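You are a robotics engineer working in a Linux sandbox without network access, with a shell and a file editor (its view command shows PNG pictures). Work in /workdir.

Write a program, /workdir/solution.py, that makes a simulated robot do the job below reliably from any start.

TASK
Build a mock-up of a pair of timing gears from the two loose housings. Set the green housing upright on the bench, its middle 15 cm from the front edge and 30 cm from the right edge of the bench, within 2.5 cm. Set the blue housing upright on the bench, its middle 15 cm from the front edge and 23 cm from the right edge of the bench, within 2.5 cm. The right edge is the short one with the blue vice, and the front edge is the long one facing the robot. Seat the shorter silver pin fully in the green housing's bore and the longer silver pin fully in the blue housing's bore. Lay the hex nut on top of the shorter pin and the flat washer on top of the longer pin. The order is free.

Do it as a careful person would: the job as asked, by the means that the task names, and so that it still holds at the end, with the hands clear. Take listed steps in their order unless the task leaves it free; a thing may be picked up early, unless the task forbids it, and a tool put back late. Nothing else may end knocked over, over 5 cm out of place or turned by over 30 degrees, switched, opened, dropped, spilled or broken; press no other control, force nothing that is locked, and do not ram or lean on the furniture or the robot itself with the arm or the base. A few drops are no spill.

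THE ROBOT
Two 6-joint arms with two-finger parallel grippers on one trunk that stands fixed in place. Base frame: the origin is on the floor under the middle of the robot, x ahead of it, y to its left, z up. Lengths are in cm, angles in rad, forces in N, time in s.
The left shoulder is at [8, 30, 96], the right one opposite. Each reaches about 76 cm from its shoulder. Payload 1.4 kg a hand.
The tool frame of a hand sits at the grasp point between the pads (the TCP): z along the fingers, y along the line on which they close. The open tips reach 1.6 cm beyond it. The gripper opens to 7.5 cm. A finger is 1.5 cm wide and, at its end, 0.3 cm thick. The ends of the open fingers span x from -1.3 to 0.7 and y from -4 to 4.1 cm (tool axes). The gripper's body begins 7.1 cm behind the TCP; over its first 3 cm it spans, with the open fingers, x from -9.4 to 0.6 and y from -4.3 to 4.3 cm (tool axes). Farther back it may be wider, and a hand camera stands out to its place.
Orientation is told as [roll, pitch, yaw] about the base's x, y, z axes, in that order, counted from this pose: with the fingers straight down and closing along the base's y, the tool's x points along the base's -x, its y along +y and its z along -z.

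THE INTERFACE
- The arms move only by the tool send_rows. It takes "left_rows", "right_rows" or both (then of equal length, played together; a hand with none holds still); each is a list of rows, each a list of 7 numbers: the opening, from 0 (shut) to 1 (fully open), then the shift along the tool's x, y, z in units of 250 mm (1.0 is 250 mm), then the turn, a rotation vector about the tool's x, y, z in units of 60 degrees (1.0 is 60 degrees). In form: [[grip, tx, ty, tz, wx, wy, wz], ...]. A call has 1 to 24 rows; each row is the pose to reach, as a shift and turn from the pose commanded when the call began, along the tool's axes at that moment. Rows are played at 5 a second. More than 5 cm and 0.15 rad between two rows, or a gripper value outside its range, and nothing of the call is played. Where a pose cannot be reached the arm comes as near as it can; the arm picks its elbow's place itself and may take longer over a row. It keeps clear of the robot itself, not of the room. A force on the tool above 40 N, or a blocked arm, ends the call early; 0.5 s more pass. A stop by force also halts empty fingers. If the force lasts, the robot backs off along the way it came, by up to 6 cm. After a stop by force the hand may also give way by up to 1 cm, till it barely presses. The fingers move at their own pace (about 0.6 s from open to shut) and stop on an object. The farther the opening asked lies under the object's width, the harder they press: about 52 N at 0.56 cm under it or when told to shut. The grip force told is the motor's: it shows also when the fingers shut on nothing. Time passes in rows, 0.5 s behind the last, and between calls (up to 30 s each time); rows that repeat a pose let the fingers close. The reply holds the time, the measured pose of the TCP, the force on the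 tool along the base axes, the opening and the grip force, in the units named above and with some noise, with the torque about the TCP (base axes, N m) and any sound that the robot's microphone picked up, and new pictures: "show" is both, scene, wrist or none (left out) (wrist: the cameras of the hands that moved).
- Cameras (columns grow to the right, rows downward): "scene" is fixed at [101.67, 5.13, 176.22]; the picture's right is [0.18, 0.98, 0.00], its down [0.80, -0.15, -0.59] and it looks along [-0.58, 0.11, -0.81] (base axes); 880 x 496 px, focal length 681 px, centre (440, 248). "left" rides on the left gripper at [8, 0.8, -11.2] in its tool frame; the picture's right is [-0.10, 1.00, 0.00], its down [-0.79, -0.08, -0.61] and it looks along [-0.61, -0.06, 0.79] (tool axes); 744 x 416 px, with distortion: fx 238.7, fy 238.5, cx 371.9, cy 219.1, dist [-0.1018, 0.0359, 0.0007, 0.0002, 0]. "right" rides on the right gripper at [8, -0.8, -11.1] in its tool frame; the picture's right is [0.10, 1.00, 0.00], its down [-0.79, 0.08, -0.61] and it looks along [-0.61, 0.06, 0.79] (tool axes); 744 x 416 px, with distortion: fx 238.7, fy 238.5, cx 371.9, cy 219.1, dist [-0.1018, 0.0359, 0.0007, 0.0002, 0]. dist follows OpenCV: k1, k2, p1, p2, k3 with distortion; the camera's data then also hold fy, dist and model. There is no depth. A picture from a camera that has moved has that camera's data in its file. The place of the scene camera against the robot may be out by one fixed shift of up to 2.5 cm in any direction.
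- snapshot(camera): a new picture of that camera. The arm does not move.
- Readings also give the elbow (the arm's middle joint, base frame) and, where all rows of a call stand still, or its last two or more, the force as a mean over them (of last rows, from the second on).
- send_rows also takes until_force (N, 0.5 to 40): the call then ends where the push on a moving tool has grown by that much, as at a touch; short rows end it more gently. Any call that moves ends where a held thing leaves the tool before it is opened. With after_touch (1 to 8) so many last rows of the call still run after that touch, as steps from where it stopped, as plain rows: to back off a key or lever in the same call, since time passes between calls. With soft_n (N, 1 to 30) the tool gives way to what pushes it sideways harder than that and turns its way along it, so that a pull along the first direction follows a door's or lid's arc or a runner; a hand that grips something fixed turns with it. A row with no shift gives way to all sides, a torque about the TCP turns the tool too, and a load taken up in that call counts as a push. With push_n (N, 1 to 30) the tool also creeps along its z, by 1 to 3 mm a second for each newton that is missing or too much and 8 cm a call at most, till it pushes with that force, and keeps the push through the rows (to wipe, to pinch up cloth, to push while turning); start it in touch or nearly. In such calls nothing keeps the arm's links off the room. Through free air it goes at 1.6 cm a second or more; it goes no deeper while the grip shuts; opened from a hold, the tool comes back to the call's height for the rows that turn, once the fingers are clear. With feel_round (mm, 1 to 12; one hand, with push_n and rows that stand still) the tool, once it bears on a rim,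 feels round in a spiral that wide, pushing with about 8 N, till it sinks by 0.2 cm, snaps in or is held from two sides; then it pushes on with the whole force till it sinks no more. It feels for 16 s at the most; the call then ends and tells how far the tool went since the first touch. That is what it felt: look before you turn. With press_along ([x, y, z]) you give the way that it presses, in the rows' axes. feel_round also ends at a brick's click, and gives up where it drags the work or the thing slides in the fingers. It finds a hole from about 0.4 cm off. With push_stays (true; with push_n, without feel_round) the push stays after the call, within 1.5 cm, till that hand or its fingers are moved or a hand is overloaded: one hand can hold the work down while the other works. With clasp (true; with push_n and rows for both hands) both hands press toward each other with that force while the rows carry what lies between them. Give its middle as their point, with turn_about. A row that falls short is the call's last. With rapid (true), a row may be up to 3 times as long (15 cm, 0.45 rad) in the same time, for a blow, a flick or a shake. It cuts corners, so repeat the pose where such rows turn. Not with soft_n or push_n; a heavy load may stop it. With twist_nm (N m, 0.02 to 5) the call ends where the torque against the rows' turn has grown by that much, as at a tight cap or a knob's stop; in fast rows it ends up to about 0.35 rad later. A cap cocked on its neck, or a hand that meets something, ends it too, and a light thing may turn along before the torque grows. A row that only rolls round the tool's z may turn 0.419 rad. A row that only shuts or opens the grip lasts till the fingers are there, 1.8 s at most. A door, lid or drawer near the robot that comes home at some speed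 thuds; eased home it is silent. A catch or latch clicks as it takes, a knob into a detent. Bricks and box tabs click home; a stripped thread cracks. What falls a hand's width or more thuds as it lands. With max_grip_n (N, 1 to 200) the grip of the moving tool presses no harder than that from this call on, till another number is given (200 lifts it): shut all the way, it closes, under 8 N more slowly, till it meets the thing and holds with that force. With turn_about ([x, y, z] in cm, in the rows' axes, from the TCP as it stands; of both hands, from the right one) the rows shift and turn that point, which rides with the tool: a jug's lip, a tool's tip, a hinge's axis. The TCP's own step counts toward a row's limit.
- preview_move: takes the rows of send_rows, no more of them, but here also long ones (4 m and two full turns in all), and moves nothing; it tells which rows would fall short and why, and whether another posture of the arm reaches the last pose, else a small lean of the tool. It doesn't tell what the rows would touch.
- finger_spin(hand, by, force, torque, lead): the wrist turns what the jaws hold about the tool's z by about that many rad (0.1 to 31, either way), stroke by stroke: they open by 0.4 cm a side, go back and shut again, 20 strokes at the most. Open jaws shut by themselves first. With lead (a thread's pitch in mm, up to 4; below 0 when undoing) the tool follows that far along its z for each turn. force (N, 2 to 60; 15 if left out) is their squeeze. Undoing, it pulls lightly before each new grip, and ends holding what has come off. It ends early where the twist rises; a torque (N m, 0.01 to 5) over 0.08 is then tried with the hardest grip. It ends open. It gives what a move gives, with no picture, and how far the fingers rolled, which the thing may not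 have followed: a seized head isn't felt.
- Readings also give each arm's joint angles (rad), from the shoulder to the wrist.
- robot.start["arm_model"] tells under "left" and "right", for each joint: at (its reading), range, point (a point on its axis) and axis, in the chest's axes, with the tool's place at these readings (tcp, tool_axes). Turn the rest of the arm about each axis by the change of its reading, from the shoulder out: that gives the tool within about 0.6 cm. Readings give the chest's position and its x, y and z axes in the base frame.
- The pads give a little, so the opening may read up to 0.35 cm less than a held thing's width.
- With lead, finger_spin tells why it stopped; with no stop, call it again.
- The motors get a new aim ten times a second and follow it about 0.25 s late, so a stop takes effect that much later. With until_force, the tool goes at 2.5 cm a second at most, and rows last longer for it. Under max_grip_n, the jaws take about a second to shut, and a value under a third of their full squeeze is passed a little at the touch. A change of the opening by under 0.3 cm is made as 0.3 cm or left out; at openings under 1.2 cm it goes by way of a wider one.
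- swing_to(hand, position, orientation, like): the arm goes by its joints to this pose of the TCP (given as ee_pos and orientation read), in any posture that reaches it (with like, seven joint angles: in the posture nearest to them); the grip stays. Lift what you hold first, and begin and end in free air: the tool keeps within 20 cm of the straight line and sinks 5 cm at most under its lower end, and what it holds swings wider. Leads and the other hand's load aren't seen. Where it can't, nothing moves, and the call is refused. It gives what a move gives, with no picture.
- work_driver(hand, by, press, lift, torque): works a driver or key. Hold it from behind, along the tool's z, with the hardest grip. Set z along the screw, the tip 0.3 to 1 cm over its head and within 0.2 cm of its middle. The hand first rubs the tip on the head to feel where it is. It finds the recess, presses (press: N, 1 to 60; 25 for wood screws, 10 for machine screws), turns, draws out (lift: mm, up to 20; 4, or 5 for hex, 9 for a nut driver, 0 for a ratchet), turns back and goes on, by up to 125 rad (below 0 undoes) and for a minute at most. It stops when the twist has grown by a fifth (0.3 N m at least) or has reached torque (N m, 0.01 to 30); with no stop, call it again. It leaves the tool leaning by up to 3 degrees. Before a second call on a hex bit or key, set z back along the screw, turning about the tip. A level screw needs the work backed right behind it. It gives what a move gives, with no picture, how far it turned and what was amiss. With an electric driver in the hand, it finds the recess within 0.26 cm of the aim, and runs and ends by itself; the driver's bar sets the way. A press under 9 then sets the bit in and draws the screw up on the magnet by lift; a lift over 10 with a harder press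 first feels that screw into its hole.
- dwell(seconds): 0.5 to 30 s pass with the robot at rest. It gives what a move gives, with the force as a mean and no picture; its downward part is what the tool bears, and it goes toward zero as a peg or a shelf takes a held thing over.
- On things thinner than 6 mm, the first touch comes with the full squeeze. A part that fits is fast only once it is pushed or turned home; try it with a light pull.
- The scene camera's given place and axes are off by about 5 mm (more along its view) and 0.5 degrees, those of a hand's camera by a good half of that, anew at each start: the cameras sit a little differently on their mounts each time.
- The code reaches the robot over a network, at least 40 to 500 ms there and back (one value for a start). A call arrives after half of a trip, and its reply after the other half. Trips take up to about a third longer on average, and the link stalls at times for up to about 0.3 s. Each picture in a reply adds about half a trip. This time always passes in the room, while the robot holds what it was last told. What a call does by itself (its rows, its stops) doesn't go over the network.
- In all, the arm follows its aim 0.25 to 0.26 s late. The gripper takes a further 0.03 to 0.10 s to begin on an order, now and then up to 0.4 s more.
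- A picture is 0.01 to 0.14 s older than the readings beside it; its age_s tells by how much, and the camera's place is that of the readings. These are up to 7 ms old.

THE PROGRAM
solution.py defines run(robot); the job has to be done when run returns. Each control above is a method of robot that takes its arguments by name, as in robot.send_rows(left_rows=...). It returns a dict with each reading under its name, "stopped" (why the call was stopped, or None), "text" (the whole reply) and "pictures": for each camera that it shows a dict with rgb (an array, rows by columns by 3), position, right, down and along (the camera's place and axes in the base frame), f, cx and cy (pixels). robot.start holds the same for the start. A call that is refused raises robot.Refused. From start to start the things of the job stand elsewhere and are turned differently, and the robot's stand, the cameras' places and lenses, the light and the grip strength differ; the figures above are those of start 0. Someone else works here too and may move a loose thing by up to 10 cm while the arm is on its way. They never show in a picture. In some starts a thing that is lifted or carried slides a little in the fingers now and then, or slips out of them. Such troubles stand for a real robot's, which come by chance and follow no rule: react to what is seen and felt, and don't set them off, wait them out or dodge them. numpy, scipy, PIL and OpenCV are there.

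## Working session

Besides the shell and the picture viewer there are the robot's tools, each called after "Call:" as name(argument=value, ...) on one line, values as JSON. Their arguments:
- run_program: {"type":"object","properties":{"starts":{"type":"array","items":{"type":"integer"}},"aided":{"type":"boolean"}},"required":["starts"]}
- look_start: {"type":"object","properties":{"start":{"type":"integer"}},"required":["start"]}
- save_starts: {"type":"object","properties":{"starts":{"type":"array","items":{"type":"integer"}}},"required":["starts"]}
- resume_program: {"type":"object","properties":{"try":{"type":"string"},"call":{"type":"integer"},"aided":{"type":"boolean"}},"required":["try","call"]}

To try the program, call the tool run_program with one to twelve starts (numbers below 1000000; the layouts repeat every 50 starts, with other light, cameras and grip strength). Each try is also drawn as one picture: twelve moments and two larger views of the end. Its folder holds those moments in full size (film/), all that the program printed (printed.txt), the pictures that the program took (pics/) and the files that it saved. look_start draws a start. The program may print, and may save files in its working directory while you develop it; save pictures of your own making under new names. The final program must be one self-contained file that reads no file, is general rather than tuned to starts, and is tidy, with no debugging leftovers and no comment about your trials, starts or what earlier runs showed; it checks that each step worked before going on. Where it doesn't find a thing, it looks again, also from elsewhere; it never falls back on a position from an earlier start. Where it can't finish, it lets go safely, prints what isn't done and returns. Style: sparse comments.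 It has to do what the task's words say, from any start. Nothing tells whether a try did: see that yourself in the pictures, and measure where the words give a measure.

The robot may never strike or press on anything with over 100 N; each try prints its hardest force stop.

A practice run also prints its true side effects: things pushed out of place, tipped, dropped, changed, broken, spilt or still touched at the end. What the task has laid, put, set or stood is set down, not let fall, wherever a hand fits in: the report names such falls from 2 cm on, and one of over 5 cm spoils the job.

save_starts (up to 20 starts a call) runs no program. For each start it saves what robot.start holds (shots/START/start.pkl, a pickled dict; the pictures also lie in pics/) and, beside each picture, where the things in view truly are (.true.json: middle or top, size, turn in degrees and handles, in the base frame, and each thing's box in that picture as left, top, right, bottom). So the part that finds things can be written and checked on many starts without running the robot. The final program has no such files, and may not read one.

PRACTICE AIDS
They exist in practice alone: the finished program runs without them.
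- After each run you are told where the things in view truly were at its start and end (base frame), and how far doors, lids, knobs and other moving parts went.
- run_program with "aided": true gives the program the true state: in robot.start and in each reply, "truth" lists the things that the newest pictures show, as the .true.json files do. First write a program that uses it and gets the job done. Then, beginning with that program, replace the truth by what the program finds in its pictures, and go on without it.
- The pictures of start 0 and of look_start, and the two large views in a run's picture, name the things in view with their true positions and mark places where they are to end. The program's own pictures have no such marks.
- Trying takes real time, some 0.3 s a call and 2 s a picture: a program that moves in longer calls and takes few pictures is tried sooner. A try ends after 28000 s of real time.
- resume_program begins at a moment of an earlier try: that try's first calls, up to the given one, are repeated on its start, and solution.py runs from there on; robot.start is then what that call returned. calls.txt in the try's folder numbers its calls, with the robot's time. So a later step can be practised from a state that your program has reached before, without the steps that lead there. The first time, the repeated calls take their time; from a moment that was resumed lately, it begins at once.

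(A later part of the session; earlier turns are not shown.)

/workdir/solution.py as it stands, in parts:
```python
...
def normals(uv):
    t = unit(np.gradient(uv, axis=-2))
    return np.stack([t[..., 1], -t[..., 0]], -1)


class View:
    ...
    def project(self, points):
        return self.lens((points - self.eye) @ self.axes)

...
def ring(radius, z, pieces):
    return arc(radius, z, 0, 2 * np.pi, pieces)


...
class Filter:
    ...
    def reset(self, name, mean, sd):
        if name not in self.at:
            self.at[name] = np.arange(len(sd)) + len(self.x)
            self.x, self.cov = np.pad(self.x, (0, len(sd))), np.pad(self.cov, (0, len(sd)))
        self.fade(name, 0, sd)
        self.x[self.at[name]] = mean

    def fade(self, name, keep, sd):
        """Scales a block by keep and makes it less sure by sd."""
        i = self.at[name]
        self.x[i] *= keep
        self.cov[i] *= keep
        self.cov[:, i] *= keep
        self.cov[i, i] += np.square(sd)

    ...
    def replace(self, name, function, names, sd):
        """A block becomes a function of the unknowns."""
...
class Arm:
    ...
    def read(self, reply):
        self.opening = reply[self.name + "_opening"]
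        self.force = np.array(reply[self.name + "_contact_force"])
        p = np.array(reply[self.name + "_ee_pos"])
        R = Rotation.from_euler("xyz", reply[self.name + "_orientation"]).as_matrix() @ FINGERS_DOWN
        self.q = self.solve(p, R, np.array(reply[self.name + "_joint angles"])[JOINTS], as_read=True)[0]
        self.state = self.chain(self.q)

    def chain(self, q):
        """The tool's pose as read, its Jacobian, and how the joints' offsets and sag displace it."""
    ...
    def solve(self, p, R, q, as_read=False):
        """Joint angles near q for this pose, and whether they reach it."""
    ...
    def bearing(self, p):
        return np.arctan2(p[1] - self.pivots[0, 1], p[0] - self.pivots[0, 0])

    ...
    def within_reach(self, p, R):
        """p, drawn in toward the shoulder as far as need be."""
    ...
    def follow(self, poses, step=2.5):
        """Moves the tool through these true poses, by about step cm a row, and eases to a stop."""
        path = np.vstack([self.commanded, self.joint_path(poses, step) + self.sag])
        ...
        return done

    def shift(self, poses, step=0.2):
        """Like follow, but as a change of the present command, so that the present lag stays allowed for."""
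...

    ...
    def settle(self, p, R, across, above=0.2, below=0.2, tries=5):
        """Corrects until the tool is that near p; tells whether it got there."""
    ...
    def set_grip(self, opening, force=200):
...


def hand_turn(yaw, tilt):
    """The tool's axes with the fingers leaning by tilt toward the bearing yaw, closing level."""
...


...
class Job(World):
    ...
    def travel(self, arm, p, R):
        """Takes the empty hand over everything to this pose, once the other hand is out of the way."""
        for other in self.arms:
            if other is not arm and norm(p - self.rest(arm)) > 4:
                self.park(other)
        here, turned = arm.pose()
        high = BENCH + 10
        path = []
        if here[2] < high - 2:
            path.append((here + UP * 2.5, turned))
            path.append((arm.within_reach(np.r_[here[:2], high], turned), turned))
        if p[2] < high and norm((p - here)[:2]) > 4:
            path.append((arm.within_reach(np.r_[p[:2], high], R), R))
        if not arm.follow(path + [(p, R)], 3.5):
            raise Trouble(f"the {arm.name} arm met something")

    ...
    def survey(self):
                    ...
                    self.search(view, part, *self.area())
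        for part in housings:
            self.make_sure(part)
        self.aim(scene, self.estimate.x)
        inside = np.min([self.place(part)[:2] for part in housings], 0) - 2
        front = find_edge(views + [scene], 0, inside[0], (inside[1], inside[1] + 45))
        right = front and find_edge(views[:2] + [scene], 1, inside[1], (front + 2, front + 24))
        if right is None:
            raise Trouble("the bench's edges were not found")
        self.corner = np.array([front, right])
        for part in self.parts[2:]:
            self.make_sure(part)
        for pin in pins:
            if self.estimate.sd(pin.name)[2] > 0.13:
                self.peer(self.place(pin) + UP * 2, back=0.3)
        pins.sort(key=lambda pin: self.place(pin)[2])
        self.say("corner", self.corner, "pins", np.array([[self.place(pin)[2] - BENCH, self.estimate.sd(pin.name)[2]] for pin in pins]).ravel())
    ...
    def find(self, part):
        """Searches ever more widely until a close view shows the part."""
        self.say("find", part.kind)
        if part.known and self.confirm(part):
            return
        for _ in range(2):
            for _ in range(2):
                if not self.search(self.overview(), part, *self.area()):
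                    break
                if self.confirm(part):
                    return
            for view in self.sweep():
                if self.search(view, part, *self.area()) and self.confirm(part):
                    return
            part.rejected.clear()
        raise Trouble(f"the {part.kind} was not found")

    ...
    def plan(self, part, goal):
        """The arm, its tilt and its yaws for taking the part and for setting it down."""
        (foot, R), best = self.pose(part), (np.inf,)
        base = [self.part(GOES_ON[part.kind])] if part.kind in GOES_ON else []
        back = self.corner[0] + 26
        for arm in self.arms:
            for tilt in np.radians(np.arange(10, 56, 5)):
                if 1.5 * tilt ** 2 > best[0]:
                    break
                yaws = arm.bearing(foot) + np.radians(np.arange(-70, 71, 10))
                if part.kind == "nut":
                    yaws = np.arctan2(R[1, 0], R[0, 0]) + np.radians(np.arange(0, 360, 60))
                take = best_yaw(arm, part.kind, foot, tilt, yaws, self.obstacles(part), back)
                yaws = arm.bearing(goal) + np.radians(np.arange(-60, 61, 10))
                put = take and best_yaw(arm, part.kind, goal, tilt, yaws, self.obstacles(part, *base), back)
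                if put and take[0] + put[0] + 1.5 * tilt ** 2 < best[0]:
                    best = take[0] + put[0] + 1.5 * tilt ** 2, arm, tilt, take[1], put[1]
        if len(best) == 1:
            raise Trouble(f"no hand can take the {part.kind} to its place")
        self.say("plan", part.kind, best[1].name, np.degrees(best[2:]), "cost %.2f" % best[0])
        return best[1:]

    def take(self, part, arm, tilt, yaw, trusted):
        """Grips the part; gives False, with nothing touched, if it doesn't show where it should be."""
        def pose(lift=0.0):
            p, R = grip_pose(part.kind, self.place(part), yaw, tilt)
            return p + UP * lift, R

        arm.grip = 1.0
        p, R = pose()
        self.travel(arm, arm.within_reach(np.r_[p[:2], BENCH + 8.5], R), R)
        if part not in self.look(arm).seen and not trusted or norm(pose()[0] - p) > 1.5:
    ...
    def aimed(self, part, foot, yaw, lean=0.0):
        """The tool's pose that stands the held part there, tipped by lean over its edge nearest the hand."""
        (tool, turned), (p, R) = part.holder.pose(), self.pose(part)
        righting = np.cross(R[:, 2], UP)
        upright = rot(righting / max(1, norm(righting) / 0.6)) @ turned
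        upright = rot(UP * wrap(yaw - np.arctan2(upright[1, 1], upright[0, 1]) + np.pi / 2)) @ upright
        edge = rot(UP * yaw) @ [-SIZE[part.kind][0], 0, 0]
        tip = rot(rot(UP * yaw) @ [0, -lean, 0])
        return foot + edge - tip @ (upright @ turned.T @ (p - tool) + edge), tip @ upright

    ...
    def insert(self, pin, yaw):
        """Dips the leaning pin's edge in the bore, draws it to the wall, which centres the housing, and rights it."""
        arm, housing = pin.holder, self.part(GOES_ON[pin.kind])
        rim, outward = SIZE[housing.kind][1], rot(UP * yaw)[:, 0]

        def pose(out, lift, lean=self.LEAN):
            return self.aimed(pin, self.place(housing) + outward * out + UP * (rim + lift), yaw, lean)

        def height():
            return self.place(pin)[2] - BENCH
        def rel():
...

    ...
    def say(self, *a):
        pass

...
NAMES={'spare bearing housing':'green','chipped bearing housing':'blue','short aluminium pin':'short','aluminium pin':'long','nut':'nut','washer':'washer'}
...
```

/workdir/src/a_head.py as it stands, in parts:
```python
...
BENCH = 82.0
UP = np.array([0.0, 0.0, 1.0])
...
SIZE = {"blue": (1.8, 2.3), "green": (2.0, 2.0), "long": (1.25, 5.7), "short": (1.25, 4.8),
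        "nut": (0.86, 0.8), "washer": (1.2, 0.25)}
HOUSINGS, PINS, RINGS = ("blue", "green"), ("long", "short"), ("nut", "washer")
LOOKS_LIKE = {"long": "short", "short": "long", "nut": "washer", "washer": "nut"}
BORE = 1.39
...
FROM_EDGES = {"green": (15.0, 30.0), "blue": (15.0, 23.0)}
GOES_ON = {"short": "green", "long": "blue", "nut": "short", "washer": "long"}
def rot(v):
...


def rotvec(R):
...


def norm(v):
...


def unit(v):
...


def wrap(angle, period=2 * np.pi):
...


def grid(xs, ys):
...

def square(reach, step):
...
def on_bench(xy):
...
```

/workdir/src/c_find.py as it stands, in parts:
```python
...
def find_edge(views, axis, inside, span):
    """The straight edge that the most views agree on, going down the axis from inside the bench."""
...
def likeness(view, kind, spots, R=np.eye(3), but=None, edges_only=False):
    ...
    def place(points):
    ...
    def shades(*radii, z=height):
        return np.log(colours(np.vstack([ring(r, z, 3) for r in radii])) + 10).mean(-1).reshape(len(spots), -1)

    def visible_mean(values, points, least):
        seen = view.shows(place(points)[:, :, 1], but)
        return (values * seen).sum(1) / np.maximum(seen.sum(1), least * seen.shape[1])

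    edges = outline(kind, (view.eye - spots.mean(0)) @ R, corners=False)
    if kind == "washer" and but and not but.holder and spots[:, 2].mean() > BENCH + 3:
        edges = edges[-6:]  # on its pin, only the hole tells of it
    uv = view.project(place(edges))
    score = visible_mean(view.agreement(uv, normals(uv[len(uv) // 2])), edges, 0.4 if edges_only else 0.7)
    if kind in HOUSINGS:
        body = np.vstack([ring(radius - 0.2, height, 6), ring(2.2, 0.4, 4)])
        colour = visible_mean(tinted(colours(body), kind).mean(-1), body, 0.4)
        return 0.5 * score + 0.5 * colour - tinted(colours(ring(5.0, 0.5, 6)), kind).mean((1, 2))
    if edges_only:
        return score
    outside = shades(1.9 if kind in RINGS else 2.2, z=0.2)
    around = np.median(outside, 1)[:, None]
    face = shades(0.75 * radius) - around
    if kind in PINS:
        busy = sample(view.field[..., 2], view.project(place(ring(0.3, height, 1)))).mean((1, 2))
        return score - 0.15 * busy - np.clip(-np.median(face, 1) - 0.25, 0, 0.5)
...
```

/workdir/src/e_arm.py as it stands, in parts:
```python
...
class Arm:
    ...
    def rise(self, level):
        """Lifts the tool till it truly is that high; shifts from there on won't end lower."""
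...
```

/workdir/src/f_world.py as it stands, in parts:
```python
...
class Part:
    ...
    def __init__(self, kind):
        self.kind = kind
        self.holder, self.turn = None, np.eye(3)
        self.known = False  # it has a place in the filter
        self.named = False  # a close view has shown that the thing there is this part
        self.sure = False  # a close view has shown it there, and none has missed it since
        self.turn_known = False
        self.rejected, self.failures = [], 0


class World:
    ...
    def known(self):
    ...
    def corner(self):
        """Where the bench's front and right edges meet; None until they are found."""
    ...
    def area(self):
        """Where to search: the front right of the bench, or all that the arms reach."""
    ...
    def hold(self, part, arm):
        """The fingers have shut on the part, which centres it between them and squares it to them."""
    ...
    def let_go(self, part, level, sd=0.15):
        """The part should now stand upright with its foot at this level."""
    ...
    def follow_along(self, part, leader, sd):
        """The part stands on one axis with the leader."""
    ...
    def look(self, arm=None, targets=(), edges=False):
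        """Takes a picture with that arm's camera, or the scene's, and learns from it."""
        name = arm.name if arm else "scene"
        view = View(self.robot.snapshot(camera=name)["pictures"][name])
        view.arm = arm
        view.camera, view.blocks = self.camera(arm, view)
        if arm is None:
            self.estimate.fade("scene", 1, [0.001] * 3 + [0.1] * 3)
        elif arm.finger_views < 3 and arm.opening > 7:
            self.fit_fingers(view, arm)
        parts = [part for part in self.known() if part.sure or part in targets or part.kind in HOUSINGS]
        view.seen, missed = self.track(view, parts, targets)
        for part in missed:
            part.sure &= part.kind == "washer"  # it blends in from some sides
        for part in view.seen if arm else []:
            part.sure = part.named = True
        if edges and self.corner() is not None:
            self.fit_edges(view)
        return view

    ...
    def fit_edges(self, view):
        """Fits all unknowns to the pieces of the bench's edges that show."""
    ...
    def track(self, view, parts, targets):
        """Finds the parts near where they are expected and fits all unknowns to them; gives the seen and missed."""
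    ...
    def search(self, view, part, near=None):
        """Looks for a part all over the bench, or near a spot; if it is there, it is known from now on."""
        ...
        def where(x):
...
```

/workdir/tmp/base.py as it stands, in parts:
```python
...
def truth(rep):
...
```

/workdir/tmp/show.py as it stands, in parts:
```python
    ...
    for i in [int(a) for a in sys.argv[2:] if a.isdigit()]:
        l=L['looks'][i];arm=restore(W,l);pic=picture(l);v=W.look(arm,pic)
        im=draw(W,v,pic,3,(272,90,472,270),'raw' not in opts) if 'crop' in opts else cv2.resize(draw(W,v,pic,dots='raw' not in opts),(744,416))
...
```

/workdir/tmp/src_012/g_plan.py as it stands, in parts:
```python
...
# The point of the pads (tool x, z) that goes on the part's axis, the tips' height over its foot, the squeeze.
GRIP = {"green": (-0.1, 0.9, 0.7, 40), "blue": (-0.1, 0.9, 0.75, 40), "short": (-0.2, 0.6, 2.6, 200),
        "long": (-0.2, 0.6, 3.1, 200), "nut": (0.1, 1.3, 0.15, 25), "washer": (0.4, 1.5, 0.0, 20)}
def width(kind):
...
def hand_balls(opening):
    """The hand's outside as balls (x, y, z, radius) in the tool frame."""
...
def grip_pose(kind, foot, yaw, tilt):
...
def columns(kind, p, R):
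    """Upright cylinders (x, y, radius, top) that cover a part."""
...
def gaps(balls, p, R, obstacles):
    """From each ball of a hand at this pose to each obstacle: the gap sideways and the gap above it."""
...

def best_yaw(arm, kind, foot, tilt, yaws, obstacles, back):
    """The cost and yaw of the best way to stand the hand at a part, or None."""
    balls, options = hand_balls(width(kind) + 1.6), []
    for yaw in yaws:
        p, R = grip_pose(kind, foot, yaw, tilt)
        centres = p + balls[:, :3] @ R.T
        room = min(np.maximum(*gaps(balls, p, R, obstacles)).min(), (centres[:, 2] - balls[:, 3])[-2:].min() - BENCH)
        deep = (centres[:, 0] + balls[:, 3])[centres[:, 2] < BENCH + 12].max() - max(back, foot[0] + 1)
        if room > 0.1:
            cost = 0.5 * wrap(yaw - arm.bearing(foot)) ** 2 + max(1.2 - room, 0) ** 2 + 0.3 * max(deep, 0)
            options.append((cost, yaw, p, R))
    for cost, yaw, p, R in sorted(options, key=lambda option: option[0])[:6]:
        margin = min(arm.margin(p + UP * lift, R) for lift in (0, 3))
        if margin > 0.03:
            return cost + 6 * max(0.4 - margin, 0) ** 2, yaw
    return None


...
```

```bash
cd /workdir; python3 - <<'EOF'
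def sub(path, pairs):
    s=open(path).read()
    for a,b in pairs:
        assert s.count(a)==1,(path,a,s.count(a))
        s=s.replace(a,b)
    open(path,'w').write(s)
sub('src/c_find.py',[('''    if kind == "washer" and but and not but.holder and spots[:, 2].mean() > BENCH + 3:
        edges = edges[-6:]  # on its pin, only the hole tells of it
    uv = view.project(place(edges))
    score = visible_mean(view.agreement(uv, normals(uv[len(uv) // 2])), edges, 0.4 if edges_only else 0.7)
''','''    uv = view.project(place(edges))
    agreement = view.agreement(uv, normals(uv[len(uv) // 2]))
    score = visible_mean(agreement, edges, 0.4 if edges_only else 0.7)
    if kind == "washer" and spots[:, 2].mean() > BENCH + 3:  # the bare pin has the same rim, but no hole
        score = np.minimum(score, visible_mean(agreement[:, -6:], edges[-6:], 0.4))
''')])
sub('src/f_world.py',[('if part.sure or part in targets or part.kind in HOUSINGS]','if part.named or part in targets or part.kind in HOUSINGS]')])
s=open('src/g_plan.py').read()
a=s.index('def best_yaw')
s=s[:a]+'''def load_balls(kind, pose, tool):
    """The foot of a part as balls in the frame of the tool that holds it."""
    points = np.c_[square(1, 1)[:, :2] * [2.2, 1.7], np.full(9, 0.7)] if kind in HOUSINGS else np.zeros((1, 3))
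    if kind not in HOUSINGS:
        points = np.vstack([points, ring(SIZE[kind][0], 0, 3).reshape(-1, 3)])
    return np.c_[(pose[0] + points @ pose[1].T - tool[0]) @ tool[1], points[:, 2]]


def best_yaw(arm, kind, stands, yaws, obstacles, back, load=np.zeros((0, 4))):
    """The cost and yaw of the best way to hold the hand at a part in all these stands (foot, tilt), or None."""
    balls, options = np.vstack([load, hand_balls(width(kind) + 1.6)]), []
    for yaw in yaws:
        poses = [grip_pose(kind, foot, yaw, tilt) for foot, tilt in stands]
        room = min(np.maximum(*gaps(balls, p, R, obstacles)).min() for p, R in poses)
        centres = np.array([p + balls[:, :3] @ R.T for p, R in poses])
        room = min(room, (centres[..., 2] - balls[:, 3])[:, -2:].min() - BENCH)
        deep = (centres[..., 0] + balls[:, 3])[centres[..., 2] < BENCH + 12].max() - max(back, stands[0][0][0] + 1)
        if room > 0.1:
            cost = 0.5 * wrap(yaw - arm.bearing(stands[0][0])) ** 2 + max(1.2 - room, 0) ** 2 + 0.3 * max(deep, 0)
            options.append((cost, yaw, poses[0]))
    for cost, yaw, (p, R) in sorted(options, key=lambda option: option[0])[:6]:
        margin = min(arm.margin(p + UP * lift, R) for lift in (0, 4))
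        if margin > 0.03:
            return cost + 6 * max(0.4 - margin, 0) ** 2, yaw
    return None


def route(start, end, balls, obstacles, floor, front):
    """Two level legs from above start to above end, the first as low as may be, the second over what is in the way."""
    (p0, R0), (p1, R1) = start, end
    turn = rotvec(R1 @ R0.T)
    t = np.linspace(0, 1, int(max(norm(p1 - p0) / 1.2, norm(turn) / 0.06)) + 2)
    turns, best = [rot(s * turn) @ R0 for s in t], None
    at_start = gaps(balls, p0, R0, obstacles)[0]
    wanted = np.where(at_start > 0.5, np.minimum(at_start - 0.2, 1.5), 1.5)
    for bend in (0, 0.15, -0.15, 0.3, -0.3, 0.5, -0.5):
        for skew in (1, 0.6, 1.6):
            path = p0 + np.outer(t, p1 - p0) + np.outer(bend * np.sin(np.pi * t ** skew), np.cross(UP, p1 - p0))
            path[:, 2] = floor
            path[-1, 2] = max(floor, p1[2])
            for p, R in zip(path, turns):
                sideways, above = gaps(balls, p, R, obstacles)
                p[2] += np.max(1.2 - above[sideways < wanted], initial=0)
            split = np.argmax(np.r_[path[1:, 2], np.inf] > path[0, 2] + 0.5) + 1
            path[:split, 2], path[split:, 2] = path[:split, 2].max(), path[:, 2].max()
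            astray = path[:, 0].max() - max(p0[0], p1[0]) + max(min(p0[0], p1[0], front + 6) - path[:, 0].min(), 0)
            cost = (path[:, 2].mean() + path[:, 2].max()) / 2 + 3 * abs(bend) + 2 * astray
            if best is None or cost < best[0]:
                poses = list(zip(path, turns))
                best = cost, [leg for leg in (poses[:split], poses[split:]) if leg]
    return best[1]
'''
s=s.replace('''GRIP = {"green": (-0.1, 0.9, 0.7, 40), "blue": (-0.1, 0.9, 0.75, 40),''','''GRIP = {"green": (-0.1, 0.9, 0.85, 40), "blue": (-0.1, 0.9, 0.9, 40),''')
open('src/g_plan.py','w').write(s)
EOF
cat > src/h_job.py <<'EOF'


# ---------------------------------------------------------------- looking about

class Trouble(Exception):
    pass


class Scout(World):
    def travel(self, arm, p, R):
        """Takes the empty hand over everything to this pose, once the other hand is out of the way."""
        for other in self.arms:
            if other is not arm and norm(p - self.rest(arm)) > 4:
                self.park(other)
        here, turned = arm.pose()
        high = BENCH + 10
        if here[2] < high - 2:
            arm.follow([(here + UP * 2.5, turned), (arm.within_reach(np.r_[here[:2], high], turned), turned)], 2.0)
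        arm.grip = 1.0
        over = [(arm.within_reach(np.r_[p[:2], high], R), R)] if p[2] < high and norm((p - here)[:2]) > 4 else []
        if not arm.follow(over + [(p, R)], 3.5):
            raise Trouble(f"the {arm.name} arm met something")

    def rest(self, arm):
        return np.array([27, arm.pivots[0, 1] * 1.1, BENCH + 18])

    def park(self, arm):
        if norm(arm.pose()[0] - self.rest(arm)) > 4:
            self.travel(arm, self.rest(arm), hand_turn(0, 0.1))

    def peer(self, spot, targets=(), swing=0.0, back=0.0, height=10):
        """Looks at a spot with the nearer hand's camera, so that it shows short of the fingertips."""
        arm = min(self.arms, key=lambda arm: norm(spot - arm.pivots[0]))
        for tilt in np.arange(0.1 + back, 0.9, 0.08):
            R = hand_turn(arm.bearing(spot) + swing, tilt)
            eye, ray = R @ [8, 0, -11.2], R @ [-5.5, 0, 12.8]
            p = spot - eye + ray * (height + eye[2] + BENCH - spot[2]) / ray[2]
            if arm.margin(p, R) > 0.15:
                break
        self.travel(arm, arm.within_reach(p, R), R)
        return self.look(arm, targets, edges=True)

    def overview(self):
        for arm in self.arms:
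            self.park(arm)
        return self.look(edges=True)

    def sweep(self):
        """Views of the whole area: the scene's, then the hands' along the front and farther back."""
        yield self.overview()
        yield self.overview()
        low, high = self.area()
        for x, ys in ((11, (0.14, 0.36, 0.56, 0.76)), (22, (0.7, 0.42, 0.2))):
            for y in ys:
                yield self.peer(on_bench([low[0] + x, low[1] + y * (high[1] - low[1])]), height=13)

    def confirm(self, part):
        """Looks closely at where the part should be, from several sides; follows it if it is nearby."""
        for swing, back in ((0, 0.1), (0.6, 0.3), (-0.6, 0.2), (0, 0.4)):
            spot = self.place(part)
            view = self.peer(spot + UP * SIZE[part.kind][1] / 2, [part], swing, back)
            if part in view.seen:
                return True
            if spot[2] < BENCH + 1:
                self.search(view, part, spot)
        part.rejected.append(on_bench(self.place(part)))
        part.known = False
        return False

    def find(self, part):
        """Searches ever more widely until a close view shows the part."""
        self.say("find", part.kind)
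        if part.known and self.confirm(part):
            return
        part.rejected = []
        for view in self.sweep():
            if self.search(view, part) and self.confirm(part):
                return
        raise Trouble("it was not found")

    def find_corner(self):
        inside = np.min([self.place(part)[:2] for part in self.known()] or [[50, -10]], 0) - 2
        views = [self.overview()]
        for offset in ([-2, -4], [-2, 10], [4, -8], [-6, 0], [-4, 20], [0, -14]):
            views.append(self.peer(on_bench(inside + offset), height=14))
            front = find_edge(views, 0, inside[0], (inside[1], inside[1] + 45))
            right = front and find_edge(views, 1, inside[1], (front + 2, front + 24))
            if len(views) > 2 and right is not None:
                self.estimate.reset("corner", [front, right], [1.0, 1.0])
                self.fit_edges(views[-1])
                return
        raise Trouble("the bench's edges were not found")


# ---------------------------------------------------------------- the job

class Job(Scout):
    LEAN = 0.24
    TRIES = 5

    def obstacles(self, *but):
        standing = [part for part in self.known() if part.holder is None and part not in but]
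        return np.vstack([np.zeros(4)] + [columns(part.kind, *self.pose(part)) for part in standing])

    def below(self, part):
        """The parts that this one belongs on, from the top down."""
        under = self.parts.get(GOES_ON.get(part.kind))
        return [under] + self.below(under) if under else []

    def goal(self, part):
        if part.kind in HOUSINGS:  # a little apart, so that one flange can't land on the other
            return on_bench(self.corner() + FROM_EDGES[part.kind] + [0, 0.3 if part.kind == "green" else -0.3])
        under = self.below(part)[0]
        return self.place(under) + UP * (0 if part.kind in PINS else SIZE[under.kind][1])

    def riders(self, part):
        """The parts that stand in or on this one, from the top down."""
        return [other for other in self.known()[::-1] if other is not part and part not in self.below(other)[2:]
                and other.kind not in HOUSINGS and other not in self.below(part) and not other.holder
                and norm((self.place(other) - self.place(part))[:2]) < 1.2]

    def in_place(self, part):
        if not part.known or part.holder or not all(self.in_place(under) for under in self.below(part)[:1]):
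            return False
        miss = self.place(part) - self.goal(part)
        slack = 0.7 if part.kind not in HOUSINGS else 1.9 if self.riders(part) else 1.1
        return norm(miss[:2]) < slack and abs(miss[2]) < 0.3

    def spare_spots(self, part):
        """Free places on the bench, the nearest first."""
        spots = on_bench(self.corner() + grid(np.arange(6, 21, 2.0), np.arange(8, 55, 2.0)))
        taken = [self.place(other) for other in self.known() if other is not part]
        taken += [self.goal(self.parts[kind]) for kind in HOUSINGS]
        room = norm(spots[:, None] - on_bench(taken)).min(1)
        return spots[np.argsort(norm(spots - self.place(part)) + 6 * np.maximum(9 - room, 0))[:8]]

    def put_yaw(self, part, arm, tilt, load, spot):
        """The cost and yaw for setting the part down at a spot, or else at its goal."""
        foot = self.goal(part) if spot is None else spot
        stands, under = [(foot, tilt)], self.below(part)[:1] if spot is None else []
        if under and part.kind in PINS:
            stands.append((foot + UP * (SIZE[under[0].kind][1] - 1), tilt + self.LEAN))
        yaws = arm.bearing(foot) + np.radians(np.arange(-60, 61, 10))
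        return best_yaw(arm, part.kind, stands, yaws, self.obstacles(part, *under), self.corner()[0] + 26, load)

    def plan(self, part, spot):
        """The arm, its tilt and its yaws for taking the part and for setting it down, or None."""
        (foot, R), best = self.pose(part), (np.inf,)
        for arm in self.arms:
            for tilt in np.radians(np.arange(10, 56, 5)):
                if 1.5 * tilt ** 2 > best[0]:
                    break
                yaws = arm.bearing(foot) + np.radians(np.arange(-70, 71, 10))
                if part.kind == "nut":
                    yaws = np.arctan2(R[1, 0], R[0, 0]) + np.radians(np.arange(0, 360, 60))
                take = best_yaw(arm, part.kind, [(foot, tilt)], yaws, self.obstacles(part, *self.below(part)[:int(foot[2] > BENCH + 1)]),
                                self.corner()[0] + 26)
                if take:
                    load = load_balls(part.kind, (foot, R), grip_pose(part.kind, foot, take[1], tilt))
                    put = self.put_yaw(part, arm, tilt, load, spot)
                    if put and take[0] + put[0] + 1.5 * tilt ** 2 < best[0]:
                        best = take[0] + put[0] + 1.5 * tilt ** 2, arm, tilt, take[1], put[1]
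        self.say("plan", part.kind, spot, len(best) > 1 and best[1].name, np.degrees(best[2:]), "cost %.2f" % best[0])
        return best[1:] or None

    def take(self, part, arm, tilt, yaw, trusted):
        """Grips the part; gives False, with nothing touched, if it doesn't show where it should be."""
        def pose(lift=0.0):
            p, R = grip_pose(part.kind, self.place(part), yaw, tilt)
            return p + UP * lift, R

        def still_there():
            return (part in self.look(arm, [part]).seen or trusted) and norm(pose()[0] - p) < 1.5

        p, R = pose()
        self.travel(arm, arm.within_reach(np.r_[p[:2], max(BENCH + 8.5, p[2] + 3)], R), R)
        if not still_there():
            return False
        arm.grip = (width(part.kind) + 2.6) / 7.5
        if not arm.follow([pose(3.0), pose(1.3)], 1.2):
            raise Trouble("the hand met something above it")
        if not still_there():
            return False
        arm.grip = (width(part.kind) + 1.6) / 7.5
        arm.shift([pose(0.3)])
        if part.kind == "washer":
            arm.settle(*pose(-0.1), 0.15, 0.08, 0.5, 4)
        else:
            arm.settle(*pose(), 0.12, 0.15, 0.25)
        self.say("at", arm.pose()[0] - pose()[0])
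        arm.set_grip(0, GRIP[part.kind][3])
        self.say("grip", arm.opening)
        if abs(arm.opening - width(part.kind) + 0.1) > 0.3:
            part.sure = part.turn_known = False
            self.estimate.fade(part.kind, 1, [0.4, 0.4, 0, 0, 0, 0])
            self.back_off(arm, part)
            raise Trouble("the grip missed it")
        self.hold(part, arm)
        return True

    def back_off(self, arm, part):
        arm.set_grip(max(width(part.kind) + 1.6, arm.opening + 1))
        p, R = arm.pose()
        arm.follow([(p + UP * 1.5, R), (p + UP * 2.8 - 1.5 * R[:, 2], R)], 0.8)
        self.estimate.fade(arm.blocks[1], 0, arm.SWAY)

    def aimed(self, part, foot, yaw, lean=0.0):
        """The tool's pose that stands the held part there, tipped by lean over its edge nearest the hand."""
        (tool, turned), (p, R) = part.holder.pose(), self.pose(part)
        righting = np.cross(R[:, 2], UP)
        upright = rot(righting / max(1, norm(righting) / 0.6)) @ turned
        upright = rot(UP * wrap(yaw - np.arctan2(upright[1, 1], upright[0, 1]) + np.pi / 2)) @ upright
        edge = rot(UP * yaw) @ [-SIZE[part.kind][0], 0, 0]
        tip = rot(rot(UP * yaw) @ [0, -lean, 0])
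        return foot + edge - tip @ (upright @ turned.T @ (p - tool) + edge), tip @ upright

    def check_grip(self, part):
        if part.holder.opening < width(part.kind) - 0.6:
            self.say("slipped", part.holder.opening, self.place(part))
            self.let_go(part, BENCH, 1.0)
            part.named = part.turn_known = False
            raise Trouble("it slipped out")

    def carry(self, part, p, R):
        """Lifts the part and takes it, as low as the other parts allow, to above this pose of the tool."""
        arm = part.holder
        balls = np.vstack([hand_balls(arm.opening), load_balls(part.kind, self.pose(part), arm.pose())])
        for leg in route(arm.pose(), (p, R), balls, self.obstacles(), arm.pose()[0][2] + 1.4, self.corner()[0]):
            self.say("leg", len(leg), leg[0][0][2] - arm.pose()[0][2])
            done = arm.rise(leg[0][0][2]) and arm.shift(leg, 1.3)
            self.check_grip(part)
            if not done:
                raise Trouble("it met something on the way")

    def watch(self, part, housing=None):
        """Sees how the part sits in the fingers, and that the housing that it goes to is still there."""
        self.estimate.fade(part.kind, 1, [0.04, 0, 0.04, 0, 0.01, 0])
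        view = self.look(part.holder, [part] + self.below(part))
        if part not in view.seen:
            self.estimate.fade(part.kind, 1, [0.3, 0, 0.3, 0, 0.1, 0])
            self.track(view, [part], [part])
        if housing and housing not in view.seen:
            if not self.search(view, housing, self.place(housing)) or not self.in_place(housing):
                housing.sure = False
                raise Trouble(f"the {housing.kind} housing has moved")

    def release(self, part, level):
        arm = part.holder
        self.check_grip(part)
        self.say("down", self.place(part) - self.goal(part))
        self.let_go(part, level)
        self.back_off(arm, part)
        self.look(arm, [part] + self.below(part))
        self.say("left", self.place(part) - self.goal(part), part.sure)

    def set_down(self, part, yaw, spot=None):
        arm, under = part.holder, self.below(part) if spot is None else []

        def pose(lift):
            return self.aimed(part, (self.goal(part) if spot is None else spot) + UP * lift, yaw)

        self.carry(part, *pose(1.3))
        self.watch(part, *under[-1:])
        if self.place(part)[2] - (self.goal(part) if under else on_bench([0, 0]))[2] > 2:
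            arm.follow([pose(1.2)], 0.6)
            self.watch(part)
        arm.shift([pose(0.5)])
        if under:
            self.watch(part)
            arm.settle(*pose(0.4), 0.1)
        arm.settle(*pose(0.03), 0.15 if under else 0.4, 0.12, 1, 3)
        self.release(part, self.goal(part)[2] if under else BENCH)

    def insert(self, pin, yaw):
        """Dips the leaning pin's edge in the bore, draws it to the wall, which centres the housing, and rights it."""
        arm, housing = pin.holder, self.below(pin)[0]
        rim, outward = SIZE[housing.kind][1], rot(UP * yaw)[:, 0]

        def pose(out, lift, lean=self.LEAN):
            return self.aimed(pin, self.place(housing) + outward * out + UP * (rim + lift), yaw, lean)

        def height():
            return self.place(pin)[2] - BENCH

        self.carry(pin, *pose(0.45, 1.4, 0))
        for out in (0.45, 0.6, 0.35):
            self.watch(pin, housing)
            arm.follow([pose(out, 1.2)], 0.6)
            self.watch(pin)
            arm.shift([pose(out, 0.5)])
            self.watch(pin)
            arm.settle(*pose(out, 0.25), 0.12)
            self.say("hover", self.rel(pin, yaw))
            arm.settle(*pose(out, -0.25), 0.3, 0.1, 1, 3)
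            self.say("dip", self.rel(pin, yaw))
            arm.settle(*pose(-0.2, -0.65), 0.2, 0.15, 1, 3)
            self.say("swept", self.rel(pin, yaw))
            if height() < rim - 0.05:
                arm.shift([pose(-0.3, -1.0, self.LEAN / 2), pose(-0.3, -1.5, 0)], 0.25)
                self.say("upright", self.rel(pin, yaw))
            self.check_grip(pin)
            if height() < rim - 0.5:
                arm.settle(*pose(0, -rim, 0), 0.4, 0.15, 1, 3)
                if height() < 0.5:
                    self.follow_along(housing, pin, 0.3)
                    return self.release(pin, BENCH)
            p, R = arm.pose()
            arm.follow([(p + UP * (rim + 1.4 - height()), R)], 0.4)
            arm.rise(arm.pose()[0][2] + rim + 1.4 - height())
            self.check_grip(pin)
            self.estimate.fade(housing.kind, 1, [0.4, 0.4, 0, 0, 0, 0.15])
            self.estimate.fade(pin.kind, 1, [0.1, 0, 0.1, 0, 0.04, 0])
            self.estimate.fade(arm.blocks[1], 0, arm.SWAY)
            arm.shift([pose(0.45, 1.6, 0)], 0.6)
        raise Trouble("it doesn't go into the bore")

    def move(self, part, spot=None):
        """Takes the part to a spot on the bench, or else to its goal."""
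        for trusted in (False, False, True):
            plan = self.plan(part, spot)
            if plan is None:
                raise Trouble("no hand can take it there")
            arm, tilt, take, put = plan
            if self.take(part, arm, tilt, take, trusted):
                self.tilt = tilt
                return self.insert(part, put) if part.kind in PINS and spot is None else self.set_down(part, put, spot)
            self.find(part)
        raise Trouble("it doesn't stay where it was seen")

    def in_the_way(self, part):
        """A part that has to be moved before this one can go to its place."""
        others = [other for other in self.known() if other is not part and not self.in_place(other)]
        if part.kind in HOUSINGS:
            reach = {other: 3.7 + (3.4 if other.kind in HOUSINGS else SIZE[other.kind][0]) for other in others}
            blocking = [other for other in others if norm((self.place(other) - self.goal(part))[:2]) < reach[other]]
            for other in self.riders(part) + blocking:
                return (self.riders(other) + [other])[0]
        if others and self.plan(part, None) is None:
            ends = on_bench([self.place(part), self.goal(part)])
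            return min(others, key=lambda other: norm(self.place(other) - ends).min())
        return None

    def advance(self, part):
        other = self.in_the_way(part)
        if other is None:
            return self.move(part)
        for spot in self.spare_spots(other):
            if self.plan(other, spot):
                return self.move(other, spot)
        raise Trouble(f"the {NAMES[other.kind]} is in the way")

    def put_aside(self, part):
        """Stands a held part on a free spot, or failing that lowers it as far as it goes and lets go."""
        arm = part.holder
        try:
            load = load_balls(part.kind, self.pose(part), arm.pose())
            for spot in self.spare_spots(part):
                put = self.put_yaw(part, arm, self.tilt, load, spot)
                if put:
                    return self.set_down(part, put[1], spot)
        except Trouble:
            if part.holder is None:
                return
        p, R = arm.pose()
        arm.follow([(p - UP * (self.place(part)[2] - BENCH + 0.3), R)], 0.4)
        self.let_go(part, BENCH, 1.0)
        self.back_off(arm, part)

    def attempt(self, action, part):
        try:
            action(part)
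        except Trouble as trouble:
            self.say("TROUBLE", part.kind, trouble)
            part.failures.append(str(trouble))
            for held in self.known():
                if held.holder:
                    self.put_aside(held)

    def work(self):
        parts = list(self.parts.values())
        for part in parts[:2]:
            self.attempt(self.find, part)
        self.find_corner()
        inspected = False
        for turn in range(40):
            self.overview()
            for part in parts:
                if not part.sure and len(part.failures) < self.TRIES:
                    self.attempt(self.find, part)
            if turn == 0:
                self.peer(on_bench(self.corner() + [9, 7]), height=13)
                self.say("corner", self.corner())
            ready = [part for part in parts if part.sure and len(part.failures) < self.TRIES and not self.in_place(part)
                     and all(self.in_place(under) for under in self.below(part))]
            if ready:
                inspected = False
                self.attempt(self.advance, min(ready, key=lambda part: (part.kind in RINGS, len(part.failures))))
            elif all(part.sure or len(part.failures) >= self.TRIES for part in parts):
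                if inspected:
                    return
                inspected = True
                for part in parts:
                    part.sure = False


def run(robot):
    job = Job(robot)
    try:
        job.work()
        for arm in job.arms:
            job.park(arm)
    except (Trouble, robot.Refused) as trouble:
        print("Stopped:", trouble)
    for part in job.parts.values():
        if job.corner() is None or not (part.sure and job.in_place(part)):
            print(f"Not done: the {NAMES[part.kind]} is not in its place", *[f"({why})" for why in part.failures[-1:]])
EOF
sed -i 's/self.rejected, self.failures = \[\], 0/self.rejected, self.failures = [], []/' src/f_world.py
python3 - <<'EOF'
s=open('/workdir/src/a_head.py').read()
s=s.replace('LOOKS_LIKE =','''NAMES = {"blue": "blue housing", "green": "green housing", "long": "longer pin", "short": "shorter pin",
         "nut": "nut", "washer": "washer"}
LOOKS_LIKE =''')
open('/workdir/src/a_head.py','w').write(s)
s=open('/workdir/src/h_job.py').read()
s=s.replace('''        return [other for other in self.known()[::-1] if other is not part and part not in self.below(other)[2:]
                and other.kind not in HOUSINGS and other not in self.below(part) and not other.holder
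                and norm((self.place(other) - self.place(part))[:2]) < 1.2]''','''        above = RINGS + PINS * (part.kind in HOUSINGS) if part.kind not in RINGS else ()
        return [other for other in map(self.parts.get, above) if other.known and not other.holder
                and norm((self.place(other) - self.place(part))[:2]) < 1.2]''')
open('/workdir/src/h_job.py','w').write(s)
EOF
cat > dev/hook.py <<'EOF'


# ======== dev hook
import pickle, copy, traceback, time
np.set_printoptions(precision=2, suppress=True, linewidth=200)
TN={'spare bearing housing':'green','chipped bearing housing':'blue','short aluminium pin':'short','aluminium pin':'long','nut':'nut','washer':'washer'}
class Tap:
    def __init__(s, robot):
        s.r=robot; s.start=robot.start; s.Refused=robot.Refused; s.calls=[]; s.truth={}; s.npic=0; s.take(s.start)
    def take(s, rep):
        for t in rep.get('truth') or []:
            if t['name'] in TN: s.truth[TN[t['name']]]=t
        s.last=rep
    def __getattr__(s, name):
        def call(**kw):
            rep=getattr(s.r,name)(**kw); s.take(rep)
            small={k:v for k,v in rep.items() if k not in('pictures','truth')}
            s.calls.append((name,kw,small,{k:(t['centre'],t.get('tilt'),t.get('yaw')) for k,t in s.truth.items()}))
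            if rep['stopped']: OUT.append('   !! stopped call %d: %s'%(len(s.calls),rep['stopped']))
            return rep
        return call
OUT=[];LOOKS=[];EVENTS=[]
def _say(s,*a):
    t=s.robot.truth; extra=''
    if a[0]=='edges': NOTES.append('edges %s %s'%a[1:]); return
    if NOTES: OUT.append('     also '+' '.join(NOTES)); NOTES.clear()
    if a[0] in('TROUBLE','slipped'): EVENTS.append(' '.join(map(str,a[1:3])) if a[0]=='TROUBLE' else 'SLIP')
    cur=getattr(s,'_cur',None)
    if cur and t and cur in t and a[0] not in('plan','find'):
        c=np.array(t[cur]['centre'],float)
        ref=np.array(t[GOES_ON[cur]]['centre'],float) if cur in GOES_ON else np.zeros(3)
        extra=' | T %s z%.2f tilt %s'%((c-ref)[:2],c[2]-82-SIZE[cur][1]/2,t[cur].get('tilt'))
    OUT.append('%d '%len(s.robot.calls)+' '.join('%.2f'%x if isinstance(x,float) else str(x) for x in a)+extra)
World.say=_say
def _rel(s,pin,yaw):
    p,R=s.pose(pin);o=rot(UP*yaw)[:,0];h=s.below(pin)[0]
    return (p-1.25*unit(o-R[:,2]*(o@R[:,2]))+1.25*o-s.place(h)-UP*SIZE[h.kind][1])@rot(UP*yaw)
Job.rel=_rel
_take=Job.take
def take(s,part,*a,**k):
    s._cur=part.kind; return _take(s,part,*a,**k)
Job.take=take
NOTES=[]
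World.note=lambda s,p,tag,sc,su:NOTES.append('%s%s %.2f/%.1f'%(p.kind[:2],tag,sc,su))
_look=World.look
def state(s):
    def plain(o): return {k:(v.name if isinstance(v,Arm) else v) for k,v in o.__dict__.items() if k not in('estimate','robot')}
    return copy.deepcopy(dict(est=s.estimate.__dict__,arms=[plain(a) for a in s.arms],parts=[plain(p) for p in s.parts.values()]))
def look(s,arm=None,targets=(),edges=False):
    if NOTES: OUT.append('     also '+' '.join(NOTES)); NOTES.clear()
    st=state(s); p0=arm.pose()[0] if arm else 0
    v=_look(s,arm,targets,edges)
    pic=s.robot.last['pictures'][arm.name if arm else 'scene']
    LOOKS.append(dict(state=st,arm=arm and arm.name,targets=[t.kind for t in targets],edges=edges,call=len(s.robot.calls),truth=copy.deepcopy(s.robot.truth),pic={**pic,'rgb':cv2.imencode('.png',pic['rgb'])[1]},rep={k:x for k,x in s.robot.last.items() if k not in('pictures','truth')}))
    OUT.append('     L%d %s %s jump %s'%(len(LOOKS)-1,arm.name[0] if arm else 's',' '.join(NOTES),arm.pose()[0]-p0 if arm else '')); NOTES.clear()
    return v
World.look=look
_run=run
def run(robot):
    tap=Tap(robot);t0=time.process_time()
    try: _run(tap)
    except Exception:
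        OUT.append(traceback.format_exc()); print(OUT[-1][-400:])
    st={k:v for k,v in robot.start.items()}
    pickle.dump(dict(start=st,calls=tap.calls,looks=LOOKS),open('log.pkl','wb'))
    open('out.txt','w').write('\n'.join(OUT)+'\n')
    T=tap.truth
    if len(T)==6:
        b=[t for t in robot.start['truth'] if 'bench' in t['name']][0]['top'];c={k:np.array(t['centre'],float) for k,t in T.items()}
        print(' '.join('%s %.1f'%(k,norm(c[k][:2]-[b[0]-14,b[1]-60]-FROM_EDGES[k])) for k in HOUSINGS),' '.join('%s %.1f z%.1f'%(k,norm((c[k]-c[o])[:2]),c[k][2]-82) for k,o in GOES_ON.items()))
    print('looks',len(LOOKS),'cpu %.0f'%(time.process_time()-t0),EVENTS)
EOF
cat > tmp/lib.py <<'EOF'
import pickle,json,sys,time,glob,copy
exec(''.join(open(f).read() for f in sorted(glob.glob('/workdir/src/[a-z]_*.py'))))
np.set_printoptions(precision=2,suppress=True,linewidth=220)
TN={'spare bearing housing':'green','chipped bearing housing':'blue','short aluminium pin':'short','aluminium pin':'long','nut':'nut','washer':'washer'}
NOTES=[]
World.say=lambda s,*a:NOTES.append(' '.join(map(str,a)))
World.note=lambda s,p,tag,sc,su:NOTES.append('%s%s %.2f/%.1f'%(p.kind[:2],tag,sc,su))
class Fake:
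    def snapshot(s,camera): return dict(pictures={camera:s.pic})
def load(run):
    L=pickle.load(open(glob.glob('/workdir/runs/'+run+'/log.pkl')[0],'rb'));r=Fake();r.start=L['start'];return L,Job(r)
def picture(l): return {**l['pic'],'rgb':cv2.imdecode(l['pic']['rgb'],1)}
def restore(W,l):
    d=copy.deepcopy(l['state']);W.estimate.__dict__.update(d['est'])
    arms={a.name:a for a in W.arms}
    for a,s in zip(W.arms,d['arms']): a.__dict__.update(s)
    for p,s in zip(W.parts.values(),d['parts']):
        p.__dict__.update(s);p.holder=arms.get(p.holder)
    return arms.get(l['arm'])
def relook(W,l):
    arm=restore(W,l);W.robot.pic=picture(l);return W.look(arm,[W.parts[k] for k in l['targets']],l['edges'])
def commands(L,W):
    out=[];cur={a.name:a.chain(a.q)[:2] for a in W.arms};qc={a.name:a.q.copy() for a in W.arms}
    for i,(name,kw,rep,T) in enumerate(L['calls']):
        for a in W.arms:
            rows=kw.get(a.name+'_rows')
            if not rows: continue
            p0,R0=cur[a.name];Q=[]
            for r in rows:
                p,R=p0+R0@np.array(r[1:4])*25,R0@rot(np.array(r[4:])*np.pi/3)
                qc[a.name]=a.solve(p,R,qc[a.name],as_read=True)[0];Q.append(qc[a.name])
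            cur[a.name]=p,R;q0=a.q.copy();a.read(rep)
            if rep['stopped']: cur[a.name]=a.chain(a.q)[:2];qc[a.name]=a.q.copy()
            out.append(dict(i=i+1,arm=a.name,Q=np.array(Q),q0=q0,q=a.q.copy(),rep=rep,kw=kw,T=T))
    return out
EOF
sed -i "s/l=L\['looks'\]\[i\];arm=restore(W,l);pic=picture(l);v=W.look(arm,pic)/l=L['looks'][i];v=relook(W,l);arm=v.arm;pic=picture(l)/" tmp/show.py
cat > build.sh <<'EOF'
#!/bin/bash
# build.sh [dev]
cd /workdir
if [ "$1" = dev ]; then cat src/[a-z]_*.py dev/hook.py > solution.py
else cat src/[a-z]_*.py | grep -v -E '^\s*self\.(say|note)\(' > solution.py; fi
python3 -m py_compile solution.py
EOF
./build.sh dev
```

```text
(no output)
```

Call:
run_program(starts=[0,6], aided=true)

```text
start 0: the program ran to its end; ended at 319 s after 203 calls; force stops 0; side effects: none; picture: runs/013_start0/film.png
truly, at the start (base frame, cm): spare bearing housing middle [44.5, 16.9, 83.0], turned -152.0 degrees; right bench top top [46.0, 29.0, 82.0], turned -90.0 degrees; chipped bearing housing middle [42.0, -21.0, 83.1], turned -90.0 degrees; short aluminium pin middle [55.3, 11.0, 84.4], turned -156.0 degrees; bore top [44.5, 16.9, 82.0], turned -132.0 degrees; aluminium pin middle [44.2, -27.0, 84.8], turned 174.0 degrees; bore top [42.0, -21.0, 82.0], turned -102.0 degrees; nut middle [37.9, -6.0, 82.4], turned -122.0 degrees; washer middle [40.3, -2.4, 82.1], turned 95.0 degrees; parts scale tare button middle [61.4, 20.5, 83.9], slid to -0.0 (shut 0.0, open 0.2); pad of batch cards middle [65.0, 45.0, 82.4], turned -93.0 degrees; parts scale middle [70.0, 26.0, 82.9], turned -90.0 degrees; sponge middle [64.0, 8.0, 83.6]
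truly, at the end (base frame, cm): spare bearing housing middle [46.8, -0.6, 83.0], turned -168.0 degrees; right bench top top [46.0, 29.0, 82.0], turned -90.0 degrees; chipped bearing housing middle [47.1, -8.5, 83.1], turned -75.0 degrees; short aluminium pin middle [46.9, -0.6, 84.4], turned 178.0 degrees; bore top [46.8, -0.6, 82.0], turned -148.0 degrees; aluminium pin middle [47.2, -8.4, 84.8], turned -162.0 degrees; bore top [47.1, -8.5, 82.0], turned -87.0 degrees; nut middle [47.1, -0.7, 87.2], turned -97.0 degrees; washer middle [47.3, -8.4, 87.8], turned 96.0 degrees; parts scale tare button middle [61.4, 20.5, 83.9], slid to -0.0 (shut 0.0, open 0.2); pad of batch cards middle [65.0, 45.0, 82.4], turned -93.0 degrees; vice jaw middle [70.0, -28.7, 88.4], slid to 0.0 (shut 0.0, open 8.0); vice screw bar middle [70.0, -37.5, 86.6], turned to 0.0 degrees (shut 0.0, open 200.0)
truly, parts that move: parts scale tare button slides from 0 (shut) to 2 (open) mm: -0 at the start, -0 to -0 on the way, -0 at the end; vice jaw slides from 0 (shut) to 80 (open) mm: 0 at the start, 0 to 0 on the way, 0 at the end; vice screw bar turns from 0 (shut) to 200 (open) degrees: 0 at the start, 0 to 0 on the way, 0 at the end; spray bottle trigger turns from 0 (shut) to 20 (open) degrees: -0 at the start, -0 to -0 on the way, -0 at the end
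blue 0.5 green 0.4 short 0.1 z2.4 long 0.1 z2.8 nut 0.2 z5.2 washer 0.1 z5.8
looks 62 cpu 23 []

start 6: the program ran to its end; ended at 495 s after 300 calls; force stops 0; side effects: washer on the floor; washer was dropped, not set down; picture: runs/013_start6/film.png
truly, at the start (base frame, cm): spare bearing housing middle [46.8, 22.0, 83.0], turned 9.0 degrees; right bench top top [51.0, 29.0, 82.0], turned -90.0 degrees; chipped bearing housing middle [43.7, -19.0, 83.1], turned -37.0 degrees; short aluminium pin middle [51.4, 5.0, 84.4], turned -60.0 degrees; bore top [46.8, 22.0, 82.0], turned 29.0 degrees; aluminium pin middle [59.6, -14.0, 84.8], turned -75.0 degrees; bore top [43.7, -19.0, 82.0], turned -49.0 degrees; nut middle [38.3, 9.8, 82.4], turned -163.0 degrees; washer middle [39.7, -6.9, 82.1], turned 52.0 degrees; parts scale tare button middle [66.4, 20.5, 83.9], slid to -0.0 (shut 0.0, open 0.2)
truly, at the end (base frame, cm): spare bearing housing middle [52.0, -0.8, 83.0], turned -52.0 degrees; right bench top top [51.0, 29.0, 82.0], turned -90.0 degrees; chipped bearing housing middle [51.6, -8.2, 83.1], turned -27.0 degrees; short aluminium pin middle [52.0, -0.8, 84.4], turned -64.0 degrees; bore top [52.0, -0.8, 82.0], turned -32.0 degrees; aluminium pin middle [51.7, -8.2, 84.8], turned -56.0 degrees; bore top [51.6, -8.2, 82.0], turned -39.0 degrees; nut middle [51.9, -0.9, 87.2], turned 153.0 degrees; parts scale tare button middle [66.4, 20.5, 83.9], slid to -0.0 (shut 0.0, open 0.2)
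truly, parts that move: parts scale tare button slides from 0 (shut) to 2 (open) mm: -0 at the start, -0 to -0 on the way, -0 at the end; vice jaw slides from 0 (shut) to 80 (open) mm: 0 at the start, 0 to 0 on the way, 0 at the end; vice screw bar turns from 0 (shut) to 200 (open) degrees: 0 at the start, 0 to 0 on the way, 0 at the end; spray bottle trigger turns from 0 (shut) to 20 (open) degrees: -0 at the start, -0 to -0 on the way, -0 at the end; press ram slides from 0 (shut) to 36 (open) mm: 0 at the start, 0 to 0 on the way, 0 at the end
Not done: the washer is not in its place (it was not found)
blue 0.4 green 0.2 short 0.0 z2.4 long 0.1 z2.8 nut 0.1 z5.2 washer 40.4 z-81.9
looks 99 cpu 62 ['green the grip missed it', 'washer the grip missed it', 'SLIP', 'washer it slipped out', 'washer it was not found', 'washer it was not found', 'washer it was not found']
```

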